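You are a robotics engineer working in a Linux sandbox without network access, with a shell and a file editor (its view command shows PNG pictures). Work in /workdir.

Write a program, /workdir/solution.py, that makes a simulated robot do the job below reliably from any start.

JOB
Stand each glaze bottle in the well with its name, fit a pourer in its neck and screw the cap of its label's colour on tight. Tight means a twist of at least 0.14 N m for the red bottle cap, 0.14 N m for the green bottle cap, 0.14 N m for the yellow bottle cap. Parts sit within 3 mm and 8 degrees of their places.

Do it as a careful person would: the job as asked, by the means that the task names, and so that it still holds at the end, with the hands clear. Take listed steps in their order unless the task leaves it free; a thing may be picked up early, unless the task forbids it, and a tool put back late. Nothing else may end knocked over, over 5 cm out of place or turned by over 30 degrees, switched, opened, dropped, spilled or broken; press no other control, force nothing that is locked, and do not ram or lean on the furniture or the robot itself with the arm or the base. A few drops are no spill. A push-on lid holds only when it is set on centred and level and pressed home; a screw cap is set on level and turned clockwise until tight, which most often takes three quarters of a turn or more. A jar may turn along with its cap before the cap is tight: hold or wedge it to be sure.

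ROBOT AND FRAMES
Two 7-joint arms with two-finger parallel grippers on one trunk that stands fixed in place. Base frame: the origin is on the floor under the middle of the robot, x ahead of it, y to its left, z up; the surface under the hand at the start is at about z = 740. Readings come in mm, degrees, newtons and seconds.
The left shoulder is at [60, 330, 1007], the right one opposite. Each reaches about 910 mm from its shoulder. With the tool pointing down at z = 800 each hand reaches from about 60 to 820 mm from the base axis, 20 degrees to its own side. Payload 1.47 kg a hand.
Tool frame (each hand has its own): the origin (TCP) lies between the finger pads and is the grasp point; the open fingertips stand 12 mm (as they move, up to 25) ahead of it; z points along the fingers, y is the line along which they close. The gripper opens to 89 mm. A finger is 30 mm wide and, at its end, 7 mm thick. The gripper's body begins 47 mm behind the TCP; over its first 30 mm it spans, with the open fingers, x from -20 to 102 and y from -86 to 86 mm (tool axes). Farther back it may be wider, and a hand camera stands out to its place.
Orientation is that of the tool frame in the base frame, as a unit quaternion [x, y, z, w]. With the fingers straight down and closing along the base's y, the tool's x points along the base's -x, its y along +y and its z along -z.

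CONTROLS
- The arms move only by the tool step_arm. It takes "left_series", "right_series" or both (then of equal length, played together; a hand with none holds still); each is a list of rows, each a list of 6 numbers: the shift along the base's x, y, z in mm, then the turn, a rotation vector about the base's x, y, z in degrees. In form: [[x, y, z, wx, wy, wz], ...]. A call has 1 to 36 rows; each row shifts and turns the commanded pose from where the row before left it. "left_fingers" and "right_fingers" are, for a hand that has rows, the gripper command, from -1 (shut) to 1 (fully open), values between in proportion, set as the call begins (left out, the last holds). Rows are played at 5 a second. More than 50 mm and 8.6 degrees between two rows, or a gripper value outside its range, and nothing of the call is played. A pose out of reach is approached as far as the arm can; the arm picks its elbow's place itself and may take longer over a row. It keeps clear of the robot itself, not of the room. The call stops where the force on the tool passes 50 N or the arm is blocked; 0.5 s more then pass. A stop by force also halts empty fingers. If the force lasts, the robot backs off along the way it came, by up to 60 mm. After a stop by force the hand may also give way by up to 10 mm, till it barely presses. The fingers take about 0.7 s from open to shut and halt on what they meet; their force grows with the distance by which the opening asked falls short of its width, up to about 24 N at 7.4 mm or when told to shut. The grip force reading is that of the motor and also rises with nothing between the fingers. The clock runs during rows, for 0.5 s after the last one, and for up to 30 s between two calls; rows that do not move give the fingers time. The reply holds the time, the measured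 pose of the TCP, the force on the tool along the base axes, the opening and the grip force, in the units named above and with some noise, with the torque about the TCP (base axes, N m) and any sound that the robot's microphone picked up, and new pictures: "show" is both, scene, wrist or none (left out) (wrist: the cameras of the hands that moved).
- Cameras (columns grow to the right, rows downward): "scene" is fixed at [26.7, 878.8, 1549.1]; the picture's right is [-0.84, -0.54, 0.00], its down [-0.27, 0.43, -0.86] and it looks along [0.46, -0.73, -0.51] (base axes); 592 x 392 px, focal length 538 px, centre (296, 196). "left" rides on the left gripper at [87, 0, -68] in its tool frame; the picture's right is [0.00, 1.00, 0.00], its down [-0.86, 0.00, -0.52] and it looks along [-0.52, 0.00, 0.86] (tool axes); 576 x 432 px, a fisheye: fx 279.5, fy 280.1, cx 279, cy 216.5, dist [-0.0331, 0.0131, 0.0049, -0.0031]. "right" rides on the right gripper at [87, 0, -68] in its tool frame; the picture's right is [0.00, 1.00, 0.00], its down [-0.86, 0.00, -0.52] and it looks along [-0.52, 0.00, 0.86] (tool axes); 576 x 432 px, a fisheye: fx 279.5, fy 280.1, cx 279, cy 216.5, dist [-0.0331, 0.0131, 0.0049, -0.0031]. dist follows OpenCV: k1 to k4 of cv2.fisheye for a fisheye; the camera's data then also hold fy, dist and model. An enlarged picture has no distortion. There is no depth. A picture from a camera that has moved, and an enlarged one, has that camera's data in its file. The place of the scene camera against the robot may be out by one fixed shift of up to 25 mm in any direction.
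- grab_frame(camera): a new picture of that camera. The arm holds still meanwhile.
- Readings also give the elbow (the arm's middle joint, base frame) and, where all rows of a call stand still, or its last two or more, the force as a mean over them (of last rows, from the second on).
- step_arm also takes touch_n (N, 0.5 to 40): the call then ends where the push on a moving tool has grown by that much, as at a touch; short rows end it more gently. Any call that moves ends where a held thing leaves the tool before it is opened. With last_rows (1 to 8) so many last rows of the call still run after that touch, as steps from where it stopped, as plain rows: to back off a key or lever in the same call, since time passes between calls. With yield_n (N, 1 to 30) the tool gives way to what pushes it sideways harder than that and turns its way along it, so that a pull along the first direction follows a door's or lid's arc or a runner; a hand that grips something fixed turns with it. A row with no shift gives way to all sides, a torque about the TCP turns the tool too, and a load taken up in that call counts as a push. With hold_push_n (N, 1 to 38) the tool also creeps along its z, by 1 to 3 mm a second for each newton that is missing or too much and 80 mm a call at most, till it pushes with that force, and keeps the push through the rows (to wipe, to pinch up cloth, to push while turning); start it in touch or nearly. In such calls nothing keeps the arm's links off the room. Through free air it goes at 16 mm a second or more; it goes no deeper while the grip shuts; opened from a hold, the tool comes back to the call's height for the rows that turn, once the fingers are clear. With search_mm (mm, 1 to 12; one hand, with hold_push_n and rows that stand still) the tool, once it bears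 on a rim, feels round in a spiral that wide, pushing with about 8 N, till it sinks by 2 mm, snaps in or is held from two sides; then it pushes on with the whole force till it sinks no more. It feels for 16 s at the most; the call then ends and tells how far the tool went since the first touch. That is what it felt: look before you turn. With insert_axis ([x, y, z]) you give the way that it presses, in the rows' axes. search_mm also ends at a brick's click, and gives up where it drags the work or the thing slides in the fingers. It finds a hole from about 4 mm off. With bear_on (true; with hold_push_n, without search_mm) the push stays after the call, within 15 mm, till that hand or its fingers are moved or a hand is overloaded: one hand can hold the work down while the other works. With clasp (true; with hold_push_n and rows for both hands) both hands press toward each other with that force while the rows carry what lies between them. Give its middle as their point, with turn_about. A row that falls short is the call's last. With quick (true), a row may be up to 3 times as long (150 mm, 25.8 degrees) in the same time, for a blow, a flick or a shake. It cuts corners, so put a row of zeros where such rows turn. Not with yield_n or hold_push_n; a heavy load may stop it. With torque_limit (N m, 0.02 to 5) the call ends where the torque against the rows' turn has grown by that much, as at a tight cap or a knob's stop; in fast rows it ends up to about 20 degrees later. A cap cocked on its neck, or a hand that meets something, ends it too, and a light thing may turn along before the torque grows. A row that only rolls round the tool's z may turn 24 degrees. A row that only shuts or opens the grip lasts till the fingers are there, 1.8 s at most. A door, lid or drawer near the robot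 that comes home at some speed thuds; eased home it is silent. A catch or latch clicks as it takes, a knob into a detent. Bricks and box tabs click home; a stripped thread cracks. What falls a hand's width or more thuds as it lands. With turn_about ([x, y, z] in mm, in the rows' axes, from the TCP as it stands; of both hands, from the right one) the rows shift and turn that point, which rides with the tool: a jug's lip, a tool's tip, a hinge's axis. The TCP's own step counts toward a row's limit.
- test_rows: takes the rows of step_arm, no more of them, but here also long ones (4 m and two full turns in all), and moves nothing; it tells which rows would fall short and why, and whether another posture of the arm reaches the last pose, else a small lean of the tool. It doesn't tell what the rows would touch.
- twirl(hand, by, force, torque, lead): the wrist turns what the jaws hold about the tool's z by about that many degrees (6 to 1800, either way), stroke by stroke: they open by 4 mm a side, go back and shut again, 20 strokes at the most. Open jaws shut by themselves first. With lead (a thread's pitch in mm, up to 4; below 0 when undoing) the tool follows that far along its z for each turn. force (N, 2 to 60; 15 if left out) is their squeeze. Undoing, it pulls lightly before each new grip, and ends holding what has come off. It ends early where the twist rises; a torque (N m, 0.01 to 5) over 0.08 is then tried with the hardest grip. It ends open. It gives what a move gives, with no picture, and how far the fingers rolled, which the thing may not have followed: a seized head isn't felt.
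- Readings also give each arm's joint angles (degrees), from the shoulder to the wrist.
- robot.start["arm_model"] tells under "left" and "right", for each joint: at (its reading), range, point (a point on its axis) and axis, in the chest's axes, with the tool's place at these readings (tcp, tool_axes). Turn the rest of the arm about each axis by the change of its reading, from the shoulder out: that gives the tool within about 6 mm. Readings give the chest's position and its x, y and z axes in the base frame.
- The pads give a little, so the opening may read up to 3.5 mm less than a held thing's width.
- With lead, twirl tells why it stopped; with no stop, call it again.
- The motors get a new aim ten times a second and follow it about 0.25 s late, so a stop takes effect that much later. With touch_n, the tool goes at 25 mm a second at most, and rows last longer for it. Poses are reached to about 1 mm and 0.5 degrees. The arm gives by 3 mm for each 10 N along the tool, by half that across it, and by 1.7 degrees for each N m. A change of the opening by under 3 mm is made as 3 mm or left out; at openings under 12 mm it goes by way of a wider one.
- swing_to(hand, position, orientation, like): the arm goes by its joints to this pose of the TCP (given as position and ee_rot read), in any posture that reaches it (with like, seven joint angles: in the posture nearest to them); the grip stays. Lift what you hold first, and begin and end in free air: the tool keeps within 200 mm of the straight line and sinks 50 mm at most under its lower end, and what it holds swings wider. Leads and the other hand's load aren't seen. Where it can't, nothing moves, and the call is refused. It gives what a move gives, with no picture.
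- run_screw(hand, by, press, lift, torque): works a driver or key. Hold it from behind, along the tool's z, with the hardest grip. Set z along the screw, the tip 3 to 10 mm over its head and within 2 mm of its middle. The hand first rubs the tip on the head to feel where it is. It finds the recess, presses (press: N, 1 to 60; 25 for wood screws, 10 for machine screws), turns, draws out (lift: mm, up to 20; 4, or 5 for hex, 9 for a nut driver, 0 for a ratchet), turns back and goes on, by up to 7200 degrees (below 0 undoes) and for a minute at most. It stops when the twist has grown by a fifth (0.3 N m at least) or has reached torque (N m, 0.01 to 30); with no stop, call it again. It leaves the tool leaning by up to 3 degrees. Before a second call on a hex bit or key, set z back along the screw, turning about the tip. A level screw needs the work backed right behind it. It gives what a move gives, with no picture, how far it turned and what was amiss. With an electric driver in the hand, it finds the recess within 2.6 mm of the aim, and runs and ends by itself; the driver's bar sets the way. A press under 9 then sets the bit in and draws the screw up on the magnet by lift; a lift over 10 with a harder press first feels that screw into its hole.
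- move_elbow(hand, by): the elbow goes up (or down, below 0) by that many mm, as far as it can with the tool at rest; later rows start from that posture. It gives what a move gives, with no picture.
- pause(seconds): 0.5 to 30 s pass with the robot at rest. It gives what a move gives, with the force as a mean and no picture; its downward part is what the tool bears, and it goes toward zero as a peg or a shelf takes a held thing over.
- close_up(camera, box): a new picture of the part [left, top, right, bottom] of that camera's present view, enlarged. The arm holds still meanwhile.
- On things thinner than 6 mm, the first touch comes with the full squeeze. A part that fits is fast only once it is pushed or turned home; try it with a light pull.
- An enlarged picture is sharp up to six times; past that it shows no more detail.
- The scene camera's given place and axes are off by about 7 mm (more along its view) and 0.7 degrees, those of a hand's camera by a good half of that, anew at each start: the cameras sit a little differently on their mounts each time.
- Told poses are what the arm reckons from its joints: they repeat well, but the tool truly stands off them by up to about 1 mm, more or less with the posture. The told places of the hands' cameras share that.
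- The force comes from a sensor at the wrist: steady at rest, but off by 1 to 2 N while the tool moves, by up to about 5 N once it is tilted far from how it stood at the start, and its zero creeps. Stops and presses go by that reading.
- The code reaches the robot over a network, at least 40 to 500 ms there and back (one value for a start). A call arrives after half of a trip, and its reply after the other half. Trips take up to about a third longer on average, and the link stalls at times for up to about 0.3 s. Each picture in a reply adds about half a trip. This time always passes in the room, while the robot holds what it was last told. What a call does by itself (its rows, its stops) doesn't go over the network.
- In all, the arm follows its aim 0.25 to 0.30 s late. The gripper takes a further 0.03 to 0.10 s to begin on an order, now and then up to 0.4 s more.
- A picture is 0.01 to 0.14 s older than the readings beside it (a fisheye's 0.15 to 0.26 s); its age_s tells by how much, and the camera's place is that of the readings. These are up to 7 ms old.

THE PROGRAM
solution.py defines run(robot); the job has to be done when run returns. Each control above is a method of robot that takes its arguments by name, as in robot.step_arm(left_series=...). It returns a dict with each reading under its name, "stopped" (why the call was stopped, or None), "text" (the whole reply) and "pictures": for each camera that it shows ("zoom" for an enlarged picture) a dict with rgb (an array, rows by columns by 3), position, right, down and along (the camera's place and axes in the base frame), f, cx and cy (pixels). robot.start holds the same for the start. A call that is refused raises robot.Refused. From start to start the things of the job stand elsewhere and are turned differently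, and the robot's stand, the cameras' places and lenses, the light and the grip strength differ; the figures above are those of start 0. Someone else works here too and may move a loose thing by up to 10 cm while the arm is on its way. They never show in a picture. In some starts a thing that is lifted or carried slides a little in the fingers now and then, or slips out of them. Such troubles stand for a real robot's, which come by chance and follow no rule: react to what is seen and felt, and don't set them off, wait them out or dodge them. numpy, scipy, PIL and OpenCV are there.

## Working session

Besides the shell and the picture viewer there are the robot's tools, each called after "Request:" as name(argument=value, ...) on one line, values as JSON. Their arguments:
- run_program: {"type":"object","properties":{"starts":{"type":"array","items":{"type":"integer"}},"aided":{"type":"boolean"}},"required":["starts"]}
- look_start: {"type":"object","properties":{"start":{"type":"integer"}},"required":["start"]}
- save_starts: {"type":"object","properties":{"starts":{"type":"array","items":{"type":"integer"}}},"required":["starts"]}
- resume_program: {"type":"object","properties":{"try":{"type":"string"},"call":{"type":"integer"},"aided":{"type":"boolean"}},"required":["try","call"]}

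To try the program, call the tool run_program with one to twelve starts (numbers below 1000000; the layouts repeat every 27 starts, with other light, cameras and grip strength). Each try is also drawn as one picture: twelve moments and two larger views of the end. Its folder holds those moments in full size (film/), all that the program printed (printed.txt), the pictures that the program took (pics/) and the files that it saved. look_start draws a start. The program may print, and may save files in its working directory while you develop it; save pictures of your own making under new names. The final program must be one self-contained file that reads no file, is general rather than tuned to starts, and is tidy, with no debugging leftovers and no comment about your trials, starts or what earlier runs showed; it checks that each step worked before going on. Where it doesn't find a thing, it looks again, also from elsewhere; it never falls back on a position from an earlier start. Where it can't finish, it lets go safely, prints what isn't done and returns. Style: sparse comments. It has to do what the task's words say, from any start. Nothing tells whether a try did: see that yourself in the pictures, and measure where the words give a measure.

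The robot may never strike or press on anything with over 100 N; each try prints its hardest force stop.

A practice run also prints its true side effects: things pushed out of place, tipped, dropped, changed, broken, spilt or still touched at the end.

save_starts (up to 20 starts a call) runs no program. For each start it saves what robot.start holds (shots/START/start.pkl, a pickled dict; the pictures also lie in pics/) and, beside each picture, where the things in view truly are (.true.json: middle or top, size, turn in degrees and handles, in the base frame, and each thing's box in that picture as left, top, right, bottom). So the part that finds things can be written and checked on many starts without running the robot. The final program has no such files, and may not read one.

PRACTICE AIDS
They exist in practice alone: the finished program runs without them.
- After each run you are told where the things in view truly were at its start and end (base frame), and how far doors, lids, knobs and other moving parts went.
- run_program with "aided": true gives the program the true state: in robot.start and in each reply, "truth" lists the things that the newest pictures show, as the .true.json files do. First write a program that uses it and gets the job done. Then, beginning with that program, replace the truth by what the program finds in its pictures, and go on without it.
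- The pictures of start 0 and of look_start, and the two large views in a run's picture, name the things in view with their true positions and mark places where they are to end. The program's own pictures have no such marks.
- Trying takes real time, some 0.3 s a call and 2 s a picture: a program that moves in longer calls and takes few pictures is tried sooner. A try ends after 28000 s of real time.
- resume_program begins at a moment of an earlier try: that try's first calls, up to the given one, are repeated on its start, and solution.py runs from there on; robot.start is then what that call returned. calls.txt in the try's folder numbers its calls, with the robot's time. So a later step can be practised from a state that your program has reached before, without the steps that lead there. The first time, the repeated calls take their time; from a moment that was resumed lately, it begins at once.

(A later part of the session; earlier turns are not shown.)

```bash
cd /workdir && sed -n 1,620p solution.py
```

```text
"""Stand the glaze bottles in their wells, fit the pourers and screw the caps on."""
import itertools
from contextlib import suppress
from dataclasses import dataclass, field

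import cv2
import numpy as np
from scipy import ndimage
from scipy.spatial.transform import Rotation

# Lengths in mm, angles in degrees; a pose is a 4 x 4 matrix in the base frame.
TABLE, OPEN = 740.0, 89.0
UP = np.array([0.0, 0.0, 1.0])
COLOURS = ("red", "green", "yellow")
FLAVOUR = {"red": "cherry", "green": "apple", "yellow": "chilli"}
RACK_HALF, RACK_HEIGHT = (50.0, 125.0), 46.0
WELL_HALF, WELL_DEPTH, WELL_PLACES = 23.6, 34.0, (80.0, 0.0, -80.0)
LEAFLET_HALF = 210.0
THREAD_PITCH = 3.0


# ---------------------------------------------------------------- geometry

def pose(position=(0, 0, 0), rotation=np.eye(3)):
    matrix = np.eye(4)
    matrix[:3, :3], matrix[:3, 3] = rotation, position
    return matrix


def turn(x=0.0, y=0.0, z=0.0):
    return Rotation.from_rotvec([x, y, z], degrees=True).as_matrix()


def rotvec(rotation):
    return Rotation.from_matrix(rotation).as_rotvec(degrees=True)


def nudge(step):
    return pose(step[:3], turn(*step[3:]))


def shifted(matrix, by):
    return pose(by) @ matrix


def change(start, end):
    """The shift and turn, in base axes, that lead from one pose to the other."""
    return np.r_[(end - start)[:3, 3], rotvec(end[:3, :3] @ start[:3, :3].T)]


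def between(start, end, share):
    step = share * change(start, end)
    return pose(start[:3, 3] + step[:3], turn(*step[3:]) @ start[:3, :3])


def place(matrix, points):
    return np.asarray(points) @ matrix[:3, :3].T + matrix[:3, 3]


def local(matrix, points):
    return (np.asarray(points) - matrix[:3, 3]) @ matrix[:3, :3]


def length(vectors):
    return np.linalg.norm(vectors, axis=-1)


def unit(vectors):
    return vectors / (length(vectors)[..., None] + 1e-12)


def wrap(angle, period=360.0):
    return (angle + period / 2) % period - period / 2


def bearing(vector):
    return np.degrees(np.arctan2(vector[..., 1], vector[..., 0]))


def lean(matrix):
    return np.degrees(np.arccos(np.clip(matrix[2, 2], -1, 1)))


def levelled(matrix, height):
    return pose((*matrix[:2, 3], height), turn(z=bearing(matrix[:3, 0])))


def pointing(heading, tilt=0.0):
    """Fingers down, camera toward the heading, fingertips then swung that way by the tilt."""
    return turn(z=heading) @ turn(x=180) @ turn(y=tilt)


def from_above(tools):
    """Which tool poses point downward and close along a level line."""
    return (tools[:, 2, 2] < -0.47) & (np.abs(tools[:, 2, 1]) < 0.2)


@dataclass
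class Solid:
    """A prism on its frame's z axis: a rectangle of half sizes x, y, widened by a radius."""
    frame: np.ndarray
    x: float
    y: float
    radius: float
    bottom: float
    top: float

    def distance(self, points):
        p = local(self.frame, points)
        side = self._outside(np.abs(p[..., 0]) - self.x, np.abs(p[..., 1]) - self.y) - self.radius
        return self._outside(side, np.maximum(self.bottom - p[..., 2], p[..., 2] - self.top))

    @staticmethod
    def _outside(a, b):
        return np.hypot(np.maximum(a, 0), np.maximum(b, 0)) + np.minimum(np.maximum(a, b), 0)


def distance(solids, points):
    nearest = np.full(np.shape(points)[:-1], 1e3)
    for solid in solids:
        nearest = np.minimum(nearest, solid.distance(points))
    return nearest


def in_sight(points, eye, solids):
    steps = np.minimum(np.geomspace(3, 300, 48), length(eye - points)[:, None])
    return distance(solids, points[:, None] + unit(eye - points)[:, None] * steps[..., None]).min(1) > -0.4


def balls(xs, ys, zs, radius):
    return [(*centre, radius) for centre in itertools.product(xs, ys, zs)]


def fingertip(width):
    """How far the fingertips stand ahead of the TCP at this opening."""
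    return np.sqrt(55.0 ** 2 - (width / 2 - 9) ** 2) - 30.0


def hand_balls(width):
    """The gripper and wrist as balls (x, y, z, radius) in the tool frame."""
    a, tip = width / 2, fingertip(width)
    both = np.array([-1.0, 1.0])
    return np.array(
        balls((-12, -6, 0, 6, 12), both * (a + 3.5), tip - np.array([3.5, 10, 19, 29, 39]), 3.7)
        + balls((-4, 4), both * (a + 9), tip - np.array([15, 25, 35]), 6)
        + balls((-8, 8), both * (a + 11), [tip - 47], 8)
        + balls((-7, 7), both * (a + 20), [tip - 55], 8)
        + balls((-7, 7), both * (a + 29), [tip - 63], 8)
        + balls([0], both * (48 + 0.36 * width), [-41 - 0.32 * width], 9)
        + balls([0], both * (48 + 0.2 * width), [-58 - 0.25 * width], 9)
        + balls((-8, 15), (-37, -12, 12, 37), [-65], 17)
        + balls((-10, 13), (-32, -11, 11, 32), [-90], 22)
        + balls((-13, 13), (-27, 0, 27), (-115, -140), 25)
        + balls([-47], (-9, 9), (-95, -113), 16)
        + balls([0], both * 46, [-170], 12)
        + balls([0], [0], (-172, -205, -245, -280), 44)
        + [(90, 0, -86, 22), (60, 0, -110, 12)])


class Linkage:
    """Kinematics and rough shape of one arm."""

    def __init__(self, start, name):
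        model = start["arm_model"][name]
        chest = pose(start["chest position"], np.transpose(start["chest axes"]))
        self.rest = np.array(model["at"])
        self.limits = np.array(model["range"]) + (6, -6)
        self.points = place(chest, model["point"])
        self.axes = unit(np.array(model["axis"]) @ chest[:3, :3].T)
        self.tool = chest @ pose(model["tcp"], turn(*rotvec(np.transpose(model["tool_axes"]))))
        self.shoulder = self.points[0]
        self.sense = np.sign(self.axes[0, 2])
        self.swivel = -15.0 if name == "right" else 0.0   # leans the elbow away from the wall

    def chain(self, joints):
        """Points and axes of all joints, and the tool pose, for rows of joint angles."""
        frame = np.tile(np.eye(4), (len(joints), 1, 1))
        points, axes = [], []
        for point, axis, angle in zip(self.points, self.axes, (joints - self.rest).T):
            points.append(frame[:, :3, :3] @ point + frame[:, :3, 3])
            axes.append(frame[:, :3, :3] @ axis)
            step = np.tile(np.eye(4), (len(joints), 1, 1))
            step[:, :3, :3] = Rotation.from_rotvec(np.outer(angle, axis), degrees=True).as_matrix()
            step[:, :3, 3] = point - step[:, :3, :3] @ point
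            frame = frame @ step
        return np.stack(points, 1), np.stack(axes, 1), frame @ self.tool

    def misses(self, joints, goals):
        """What is left of the way to the tool poses, how each joint changes that, and which are reached."""
        points, axes, tool = self.chain(joints)
        twist = np.cross(tool[:, :3, :3], goals[:, :3, :3], axis=1).sum(2) / 2
        miss = np.c_[(goals - tool)[:, :3, 3] / 5, np.degrees(twist)]
        sweep = np.cross(axes, tool[:, None, :3, 3] - points) * np.pi / 180 / 5
        stretch = length(points[:, 4] - self.shoulder)
        return miss, np.concatenate([sweep, axes], 2), (length(miss) < 0.2) & (stretch < 642) & (stretch > 230)

    def advance(self, joints, goals, pull=np.zeros(7)):
        """The joint angles one step nearer to the tool poses and, by the pull, to the favoured posture."""
        miss, jacobian, _ = self.misses(joints, goals)
        normal = jacobian @ jacobian.transpose(0, 2, 1) + np.diag(pull + 0.004)
        drive = (jacobian @ miss[..., None])[..., 0] + pull * (np.eye(7)[2] * self.swivel - joints)
        step = np.linalg.solve(normal, drive[..., None])[..., 0]
        step *= 25 / np.maximum(np.abs(step).max(1, keepdims=True), 25)
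        return np.clip(joints + step, *self.limits.T)

    def solve(self, goals):
        """Elbow-up joint angles for the tool poses, and which of them are reached."""
        goals = np.asarray(goals)
        azimuth = bearing(goals[:, :3, 3] - 200 * goals[:, :3, 2] - self.shoulder)
        joints = np.tile([0.0, 15.0, self.swivel, 105.0, 0.0, 55.0, 0.0], (len(goals), 1))
        joints[:, 0] = self.sense * azimuth - 0.7 * self.swivel
        joints[:, 6] = self.sense * wrap(azimuth - bearing(goals[:, :3, 1]) - 90)
        for count in range(23):
            joints = self.advance(joints, goals, np.array([0, 0, 1, 0, 0.1, 0, 0]) * 0.05 * 0.64 ** count)
        return joints, self.misses(joints, goals)[2]

    def follow(self, joints, goals):
        """The same for one pose after the other, as rows are played: with the least change of the joints."""
        path = [joints[None]]
        for goal in goals:
            path.append(self.advance(self.advance(path[-1], goal[None]), goal[None]))
        path = np.concatenate(path[1:])
        return path, self.misses(path, np.asarray(goals))[2]

    def shape(self, joints, hand):
        """Centres of the arm's and the hand's balls for rows of joint angles, and their radii."""
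        points, axes, tool = self.chain(joints)
        shoulder, elbow, wrist = points[:, 0], points[:, 3], points[:, 4]
        forearm = axes[:, 4] * np.sum((elbow - wrist) * axes[:, 4], 1, keepdims=True)
        inner, outer, flank = self.sense * axes[:, 1], -self.sense * axes[:, 3], self.sense * axes[:, 5]
        arm = [(shoulder + 80 * inner, 54), (elbow, 54), (elbow + 80 * outer, 50),
               (wrist + 0.92 * forearm + 10 * outer, 56), (wrist + 0.76 * forearm, 48),
               (wrist + 0.6 * forearm, 46), (wrist + 0.45 * forearm - 20 * flank, 44),
               (wrist + 0.3 * forearm - 60 * flank, 40), (wrist + 0.15 * forearm - 75 * flank, 42),
               (wrist - 72 * flank, 48), (wrist, 48), (wrist + 45 * flank, 48)]
        held = hand[:, :3] @ tool[:, :3, :3].transpose(0, 2, 1) + tool[:, None, :3, 3]
        centres = np.concatenate([np.stack([centre for centre, _ in arm], 1), held], 1)
        return centres, np.r_[[radius for _, radius in arm], hand[:, 3]]


# ---------------------------------------------------------------- pictures

# An edge's cue: the mix of red, green and blue that is higher on its inner side.
ANY = np.zeros(3)
BRIGHT = np.array([1.0, 1.0, 1.0]) / 3
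WARM = np.array([0.6, 0.3, -1.0])
HUE = {"red": np.array([0.8, -1.0, 0.0]), "green": np.array([-1.0, 1.0, -0.1]),
       "yellow": np.array([0.4, 0.5, -1.0])}


class View:
    """A hand camera's picture; its place is the tool's pose times the camera's mount."""

    def __init__(self, picture, tool, mount, width=OPEN):
        self.rgb = cv2.GaussianBlur(picture["rgb"].astype(np.float32), (0, 0), 0.6)
        self.focal = np.array([picture["f"], picture.get("fy", picture["f"])])
        self.centre = np.array([picture["cx"], picture["cy"]]) - 0.5
        self.lens = picture["dist"] if picture.get("model") == "fisheye" else None
        self.tool, self.frame, self.width = tool, tool @ mount, width

    @property
    def eye(self):
        return self.frame[:3, 3]

    def pixels(self, seen):
        if self.lens is None:
            return self.centre + self.focal * seen[..., :2] / np.maximum(seen[..., 2:], 1.0)
        angle = np.arctan2(length(seen[..., :2]), seen[..., 2])
        radius = angle * np.polyval(np.r_[self.lens[::-1], 1], np.minimum(angle, 1.3) ** 2)
        return self.centre + self.focal * unit(seen[..., :2]) * radius[..., None]

    def colours_at(self, pixels):
        flat = pixels.reshape(-1, pixels.shape[-2], 2).astype(np.float32)
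        colours = cv2.remap(self.rgb, flat, None, cv2.INTER_LINEAR, borderMode=cv2.BORDER_REPLICATE)
        return colours.reshape(*pixels.shape[:-1], 3)

    def colours(self, points):
        return self.colours_at(self.pixels(local(self.frame, points)))

    def shows(self, points):
        """Which points lie in the picture and are not behind the gripper."""
        seen = local(self.frame, points)
        pixels = self.pixels(seen)
        inside = np.all((pixels > 2) & (pixels < np.array(self.rgb.shape[1::-1]) - 3), -1)
        inside &= unit(seen)[..., 2] > 0.52
        eye, far = local(self.tool, self.eye), local(self.tool, points)
        tip, a = fingertip(self.width), self.width / 2
        for x in (15.5, 0.0, -15.5):
            share = (x - eye[0]) / np.minimum(far[..., 0] - eye[0], -1e-6)
            crossing = eye + share[..., None] * (far - eye)
            y, z = np.abs(crossing[..., 1]), crossing[..., 2]
            finger = (y > a - 0.5) & (y < a + 10 + 0.6 * (tip - z)) & (z < tip + 1.5)
            inside &= ~((share < 1) & (finger | (z < -44)))
        return inside


def tint(colours):
    """Log brightness, red over green and green over blue."""
    r, g, b = np.moveaxis(np.log(np.asarray(colours) + 4.0), -1, 0)
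    return np.stack([(r + g) / 2, r - g, g - b], -1)


def blueness(tints):
    return tints @ (1.0, -0.5, -1.0)


def mesh(low, high, step, z):
    x, y = np.meshgrid(np.arange(low[0], high[0], step), np.arange(low[1], high[1], step), indexing="ij")
    return np.dstack([x, y, np.full_like(x, z)])


def camera_pose(picture):
    axes = np.c_[picture["right"], picture["down"], picture["along"]]
    return pose(picture["position"], turn(*rotvec(axes)))


def tool_pose(reading, name):
    return pose(reading[name + "_position"], Rotation.from_quat(reading[name + "_ee_rot"]).as_matrix())


# ---------------------------------------------------------------- fitting outlines to pictures
# An outline is an array of edge samples: point, direction along, direction outward, cue.

def edge_samples(points, along, outward, cue):
    return np.stack(np.broadcast_arrays(points, along, outward, cue), 1).astype(float)


def line(start, end, outward, cue, step=3.0):
    start, end = np.array(start, float), np.array(end, float)
    count = max(2, int(length(end - start) / step))
    shares = (np.arange(count) + 0.5) / count
    return edge_samples(start + np.outer(shares, end - start), unit(end - start), outward, cue)


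def rectangle(centre, u, v, cue, step=3.0):
    centre, u, v = np.array([centre, u, v], float)
    return np.concatenate([line(centre + a - b, centre + a + b, unit(a), cue, step)
                           for a, b in ((u, v), (-u, v), (v, u), (-v, u))])


def spokes(count):
    angles = (np.arange(count) + 0.5) * 2 * np.pi / count
    return np.c_[np.cos(angles), np.sin(angles), np.zeros(count)]


def circle(radius, z, cue, count=40):
    outward = spokes(count)
    return edge_samples(radius * outward + z * UP, np.cross(UP, outward), outward, cue)


def trace(view, frame, edges, reach):
    """Looks across each edge sample for the picture's edge, up to `reach` mm to either side."""
    seen = local(view.frame, place(frame, edges[:, 0]))
    rotation = view.frame[:3, :3].T @ frame[:3, :3]
    pixels = view.pixels(seen)
    along, outward = (unit(view.pixels(seen + 0.1 * edges[:, k] @ rotation.T) - pixels) for k in (1, 2))
    normal = along[:, ::-1] * (1, -1)
    normal *= np.where(np.sum(normal * outward, 1, keepdims=True) < 0, -1, 1)
    scale = view.focal[0] / np.median(length(seen))
    span = int(reach * scale) + 3
    steps = np.arange(-span, span + 1.0)
    probes = pixels[:, None] + steps[:, None] * normal[:, None]
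    colours = sum(view.colours_at(probes + side * along[:, None]) for side in (-1.5, 0, 1.5)) / 3
    drop = -ndimage.gaussian_filter1d(colours, 1.0, axis=1, order=1, mode="nearest")
    cues = edges[:, None, 3]
    slope = np.where(cues.any(-1), np.sum(drop * cues, -1), 0.6 * length(drop))
    slope /= colours.max(2).mean(1, keepdims=True) + 20
    best = 1 + np.argmax((slope * (1 - 0.5 * (steps / span) ** 2))[:, 1:-1], 1)
    before, peak, after = (slope[np.arange(len(edges)), best + k] for k in (-1, 0, 1))
    offset = steps[best] + np.clip((after - before) / (4 * peak - 2 * before - 2 * after + 1e-9), -1, 1)
    return pixels + offset[:, None] * normal, normal / scale, peak > 0.02


def fit(views, outline, arrange, slack, reaches, solids=()):
    """Adjusts a state till the outline lies on the pictures' edges.

    arrange(state) gives the thing's pose and may move the views; slack tells how far each
    number may be off. Returns the pose and the share of the outline that was found.
    """
    def misses(state):
        frame = arrange(state)
        return np.concatenate([np.sum((view.pixels(local(view.frame, place(frame, points))) - at) * normal, 1)
                               for view, points, at, normal, _ in traces])

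    slack = np.array(slack, float)
    state = np.zeros(len(slack))
    for reach in reaches:
        frame, traces = arrange(state), []
        for view in views:
            edges = outline(local(frame, view.eye))
            points = place(frame, edges[:, 0])
            edges = edges[view.shows(points) & in_sight(points, view.eye, solids)]
            if len(edges) >= 8:
                traces.append((view, edges[:, 0], *trace(view, frame, edges, reach)))
        if not traces:
            return frame, 0.0
        found = np.concatenate([entry[-1] for entry in traces])
        miss = misses(state)
        jacobian = np.array([misses(state + 0.01 * axis) - miss for axis in np.eye(len(slack))]).T / 0.01
        step = np.zeros(len(slack))
        for spread in (1.0, 0.5, 0.3, 0.2, 0.2):
            weight = 3.0 * found / (1 + ((miss + jacobian @ step) / (spread * reach + 0.1)) ** 2) ** 2
            step = -np.linalg.solve((jacobian.T * weight) @ jacobian + np.diag(slack ** -2),
                                    jacobian.T @ (weight * miss) + state / slack ** 2)
        state = state + step
    share = np.mean(found & (np.abs(misses(state)) < 0.5 * reaches[-1]))
    return arrange(state), share


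def facing(edges, eye):
    """Which edge samples have the eye on their outer side."""
    return np.sum((eye - edges[:, 0]) * edges[:, 2], 1) > 0


def rack_outline(eye):
    border = rectangle((0, 0, 0), (RACK_HALF[0], 0, 0), (0, RACK_HALF[1], 0), WARM, 6)
    wells = [rectangle((0, y, 0), (WELL_HALF, 0, 0), (0, WELL_HALF, 0), -BRIGHT) for y in WELL_PLACES]
    return np.concatenate([border[~facing(border, eye)], *wells])


def table_tint(view):
    points = mesh(view.eye[:2] - 250, view.eye[:2] + 250, 6.0, TABLE)
    tints = tint(view.colours(points))[view.shows(points)]
    plain = (np.abs(tints[:, 1] - 0.13) < 0.11) & (np.abs(tints[:, 2] - 0.22) < 0.2) & (tints[:, 0] > 3.6)
    return np.median(tints[plain], 0) if plain.sum() > 50 else np.array([4.7, 0.12, 0.21])


def find_rack(view):
    """The pose of the middle of the rack's top, and how well it matches."""
    step = 4.0
    points = mesh((200, -700), (950, 600), step, TABLE + RACK_HEIGHT)
    light, red, yellow = np.moveaxis(tint(view.colours(points)) - table_tint(view), -1, 0)
    wood = (yellow > 0.35) & (red > 0.05) & (red < 0.55) & (light > -0.25)
    wood = np.where(view.shows(points), wood, 0.3).astype(np.float32)
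    window = mesh((-160, -160), (161, 161), step, 0.0)
    best = (0.0, np.eye(4))
    for yaw in range(-30, 31, 5):
        x, y, _ = np.moveaxis(np.abs(window @ turn(z=yaw)), -1, 0)
        top = (x < RACK_HALF[0]) & (y < RACK_HALF[1])
        wells = top & (x < WELL_HALF) & (np.abs(wrap(y, WELL_PLACES[0])) < WELL_HALF)
        around = (x < RACK_HALF[0] + 20) & (y < RACK_HALF[1] + 20) & ~top
        top &= ~wells
        kernel = top / top.sum() - 0.6 * wells / wells.sum() - 0.4 * around / around.sum()
        score = cv2.filter2D(wood, -1, kernel.astype(np.float32))
        if score.max() > best[0]:
            best = (score.max(), pose(points[np.unravel_index(score.argmax(), score.shape)], turn(z=yaw)))
    fits = [fit([view], rack_outline, lambda state: best[1] @ pose((0, y, 0)) @ nudge(state),
                (9, 9, 5, 0.3, 0.3, 3), (10, 7, 4, 2.5)) for y in WELL_PLACES]
    return max(fits, key=lambda result: result[1])


def find_wall(view, rack):
    """How far to the rack's right the brown table meets the green wall; None if not seen."""
    step, band = 2.0, 20
    strip = mesh((-200, -750), (300, -200), step, -RACK_HEIGHT)
    points = place(rack, strip)
    shown = view.shows(points)
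    redness = np.clip(tint(view.colours(points))[..., 1] - table_tint(view)[1], -0.2, 0.05)
    profile = np.ma.median(np.ma.array(redness, mask=~shown), 0).filled(0)
    rise = np.convolve(profile, np.r_[np.ones(band), -np.ones(band)] / band, "same")
    rise *= ndimage.minimum_filter1d(shown.sum(0), 2 * band, mode="constant") > 100 / step
    wall = -strip[0, rise.argmax(), 1]
    behind_sill = wall + local(rack, view.eye)[1] < 100
    return wall if rise.max() > 0.06 and not behind_sill else None


def find_leaflet(views, rack):
    """The pose of the middle of the leaflet's lower front edge; None if not seen."""
    step = 3.0
    points = place(rack, mesh((100, -380), (460, 380), step, -RACK_HEIGHT))
    shown = np.array([view.shows(points) for view in views])
    white = np.array([blueness(tint(view.colours(points)) - table_tint(view)) > 0.25 for view in views])
    white = (((white & shown).sum(0) + 0.05) / (shown.sum(0) + 0.1)).astype(np.float32)
    window = mesh((-90, -246), (91, 247), step, 0.0)
    best = (0.4, None)
    for yaw in np.arange(-15, 15.1, 1.0):
        x, y, _ = np.moveaxis(window @ turn(z=yaw), -1, 0)
        sheet = (x > 0) & (x < 12) & (np.abs(y) < LEAFLET_HALF)
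        around = (x > -12) & (x < 12) & (np.abs(y) < LEAFLET_HALF + 25) & ~sheet
        score = cv2.filter2D(white, -1, (sheet / sheet.sum() - around / around.sum()).astype(np.float32))
        if score.max() > best[0]:
            best = (score.max(), pose(points[np.unravel_index(score.argmax(), score.shape)],
                                      rack[:3, :3] @ turn(z=yaw)))
    return best[1]


def nearest_tint(view, points, tints):
    seen = np.median(tint(view.colours(points)).reshape(-1, 3), 0) - table_tint(view)
    return min(tints, key=lambda name: length(seen - tints[name]))


def read_wells(view, rack):
    """The place of each well along the rack, by the colour of its name plate."""
    plates = {"red": (-0.3, 1.2, -0.2), "green": (0.0, -0.55, 0.8), "yellow": (0.55, 0.1, 1.4)}
    return {nearest_tint(view, place(rack, mesh((-44, y - 27), (-29, y + 28), 2.0, 0.0)), plates): y
            for y in WELL_PLACES}


# ---------------------------------------------------------------- the parts
# A part's frame is at the middle of its foot, with z toward its top.

GLAZE_CUE = {"red": np.array([0.2, -0.8, 0.0]), "green": WARM, "yellow": HUE["red"]}
GLAZE_TINT = {"red": (-1.2, 0.95, 0.55), "green": (0.0, 0.25, 2.1), "yellow": (-0.4, 1.15, 1.35)}


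def drum(lower, upper, cue, eye, count=48, swell=0.0):
    """The silhouette of a round body between two rims (radius, z); its side swells past rounded rims."""
    edges = []
    for (radius, z), end in ((lower, -1), (upper, 1)):
        rim = circle(radius, z, cue, count)
        near = facing(rim, eye)
        rim[near, 2] = end * UP
        edges.append(rim[near != (end * (eye[2] - z) > 0)])
    if length(eye[:2]) > lower[0] + 0.2 * abs(eye[2]):
        spread = np.degrees(np.arccos(lower[0] / length(eye[:2])))
        for side in (turn(z=bearing(eye) + sign * spread)[:, 0] for sign in (-1, 1)):
            edges.append(line(*((radius + swell) * side + z * UP for radius, z in (lower, upper)), side, cue, 2))
    return np.concatenate(edges)


def bottle_outline(colour, eye):
    middle, half, rounding = 49 * UP, np.array([20.0, 20.0, 46.0]), 2.9
    faces = np.r_[np.eye(3), -np.eye(3)]
    slant = [unit(eye - middle - (half + rounding) * normal) @ normal for normal in faces]
    edges = [drum((15.5, 110.5), (15.5, 112.5), -WARM, eye), drum((11.8, 126), (11.8, 127.8), ANY, eye, 30)]
    if eye[2] > 135:
        edges.append(circle(9.05, 128, ANY, 48))
    for a, b in itertools.permutations(range(6), 2):
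        corner, along = middle + half * (faces[a] + faces[b]), np.cross(faces[a], faces[b]) * half
        if slant[a] > 0 >= slant[b] and along.any():
            across = np.cross(unit(along), unit(eye - corner))
            corner = corner + rounding * unit(across)
            cue = GLAZE_CUE[colour] if slant[a] > 0.75 else ANY
            edges.append(line(corner - along, corner + along, across, cue, 3 / length(across) ** 2))
    for normal, seen in zip(faces, slant):
        if seen > 0.25 and not normal[2]:
            face, across = 23.2 * normal, 18.5 * np.cross(UP, normal)
            band = rectangle(face + 84.6 * UP, across, 8.2 * UP, HUE[colour], 2.5)
            edges += [rectangle(face + 60.5 * UP, across, 15.8 * UP, (-0.3, 0.3, 0.8), 2.5),
                      band[band[:, 2, 2] > -0.5]]
    return np.concatenate(edges)


def pourer_outline(colour, eye):
    hole = [circle(2.75, 24, -BRIGHT, 40)] if unit(eye - 24 * UP)[2] > 0.1 else []
    return np.concatenate([*hole, drum((6.45, 12), (5.87, 23.5), ANY, eye, 24),
                           drum((11.95, 9), (11.95, 12), ANY, eye), drum((8.3, 0.5), (8.3, 9), ANY, eye, 30, 0.4)])


def cap_outline(colour, eye):
    edges = drum((16.7, 0.55), (16.7, 34.35), HUE[colour], eye, 60, 0.23)
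    edges[edges[:, 0, 2] > 34.3, 3] = ANY   # glare may take the colour from the top
    return np.concatenate([edges, circle(13.5, 0, -BRIGHT, 48)]) if unit(eye)[2] < -0.15 else edges


@dataclass(frozen=True, eq=False)
class Kind:
    name: str
    outline: object
    prisms: tuple
    bulk: list
    width: float    # where the fingers take it,
    hold: float     # how high over its foot that is,
    depth: float    # how far behind the fingertips,
    floor: float    # how low a fingertip may come,
    run_in: float   # and from how far they close in
    entry: float    # how far it sinks from the rim of its place to its seat
    leans: tuple    # in which it can lie when it has fallen,
    mark: float     # and how far from its foot is what then catches the eye

    @property
    def height(self):
        return self.prisms[-1][-1]

    def showing(self, fallen):
        """How high over the surface it shows most plainly from above."""
        return 13 if self is POURER else self.width if fallen else self.height

    @property
    def waist(self):
        """The width of its widest piece, and how high the middle of that is."""
        x, _, radius, bottom, top = max(self.prisms, key=lambda prism: prism[0] + prism[2])
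        return 2 * (x + radius), (bottom + top) / 2


BOTTLE = Kind("bottle", bottle_outline,
              ((21, 21, 2, 0, 98), (0, 0, 19, 98, 107), (0, 0, 15, 107, 113), (0, 0, 12, 113, 128)),
              balls((-13, 13), (-13, 13), (12, 37, 62, 87), 14) + [(0, 0, 115, 16)],
              width=46, hold=84, depth=14, floor=50, run_in=85, entry=WELL_DEPTH, leans=(90,), mark=84)
POURER = Kind("pourer", pourer_outline, ((0, 0, 8.5, 0, 9), (0, 0, 12, 9, 12), (0, 0, 6, 12, 24)),
              [(0, 0, 11, 13)],
              width=12, hold=19.2, depth=5, floor=14, run_in=50, entry=9, leans=(67, 90, 117, 180), mark=11)
CAP = Kind("cap", cap_outline, ((0, 0, 16.7, 0, 35),), balls((-7, 7), (-7, 7), (9, 26), 10),
           width=33.5, hold=22, depth=10, floor=3, run_in=55, entry=8.5, leans=(90, 180), mark=17.5)


@dataclass(eq=False)
class Part:
    kind: Kind
    colour: str
    frame: np.ndarray
    seated: bool = False
    fallen: bool = False

    def __str__(self):
        return f"{self.colour or 'white'} {self.kind.name}"

    @property
    def middle(self):
        return place(self.frame, self.kind.height / 2 * UP)

    @property
    def top(self):
        return place(self.frame, self.kind.height * UP)

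    @property
    def lowest(self):
        aside, upward = np.abs(self.frame[2, :2]), self.frame[2, 2]
        return self.frame[2, 3] + min(z * upward - aside @ (x, y) - radius * length(aside)
                                      for x, y, radius, *ends in self.kind.prisms for z in ends)
```

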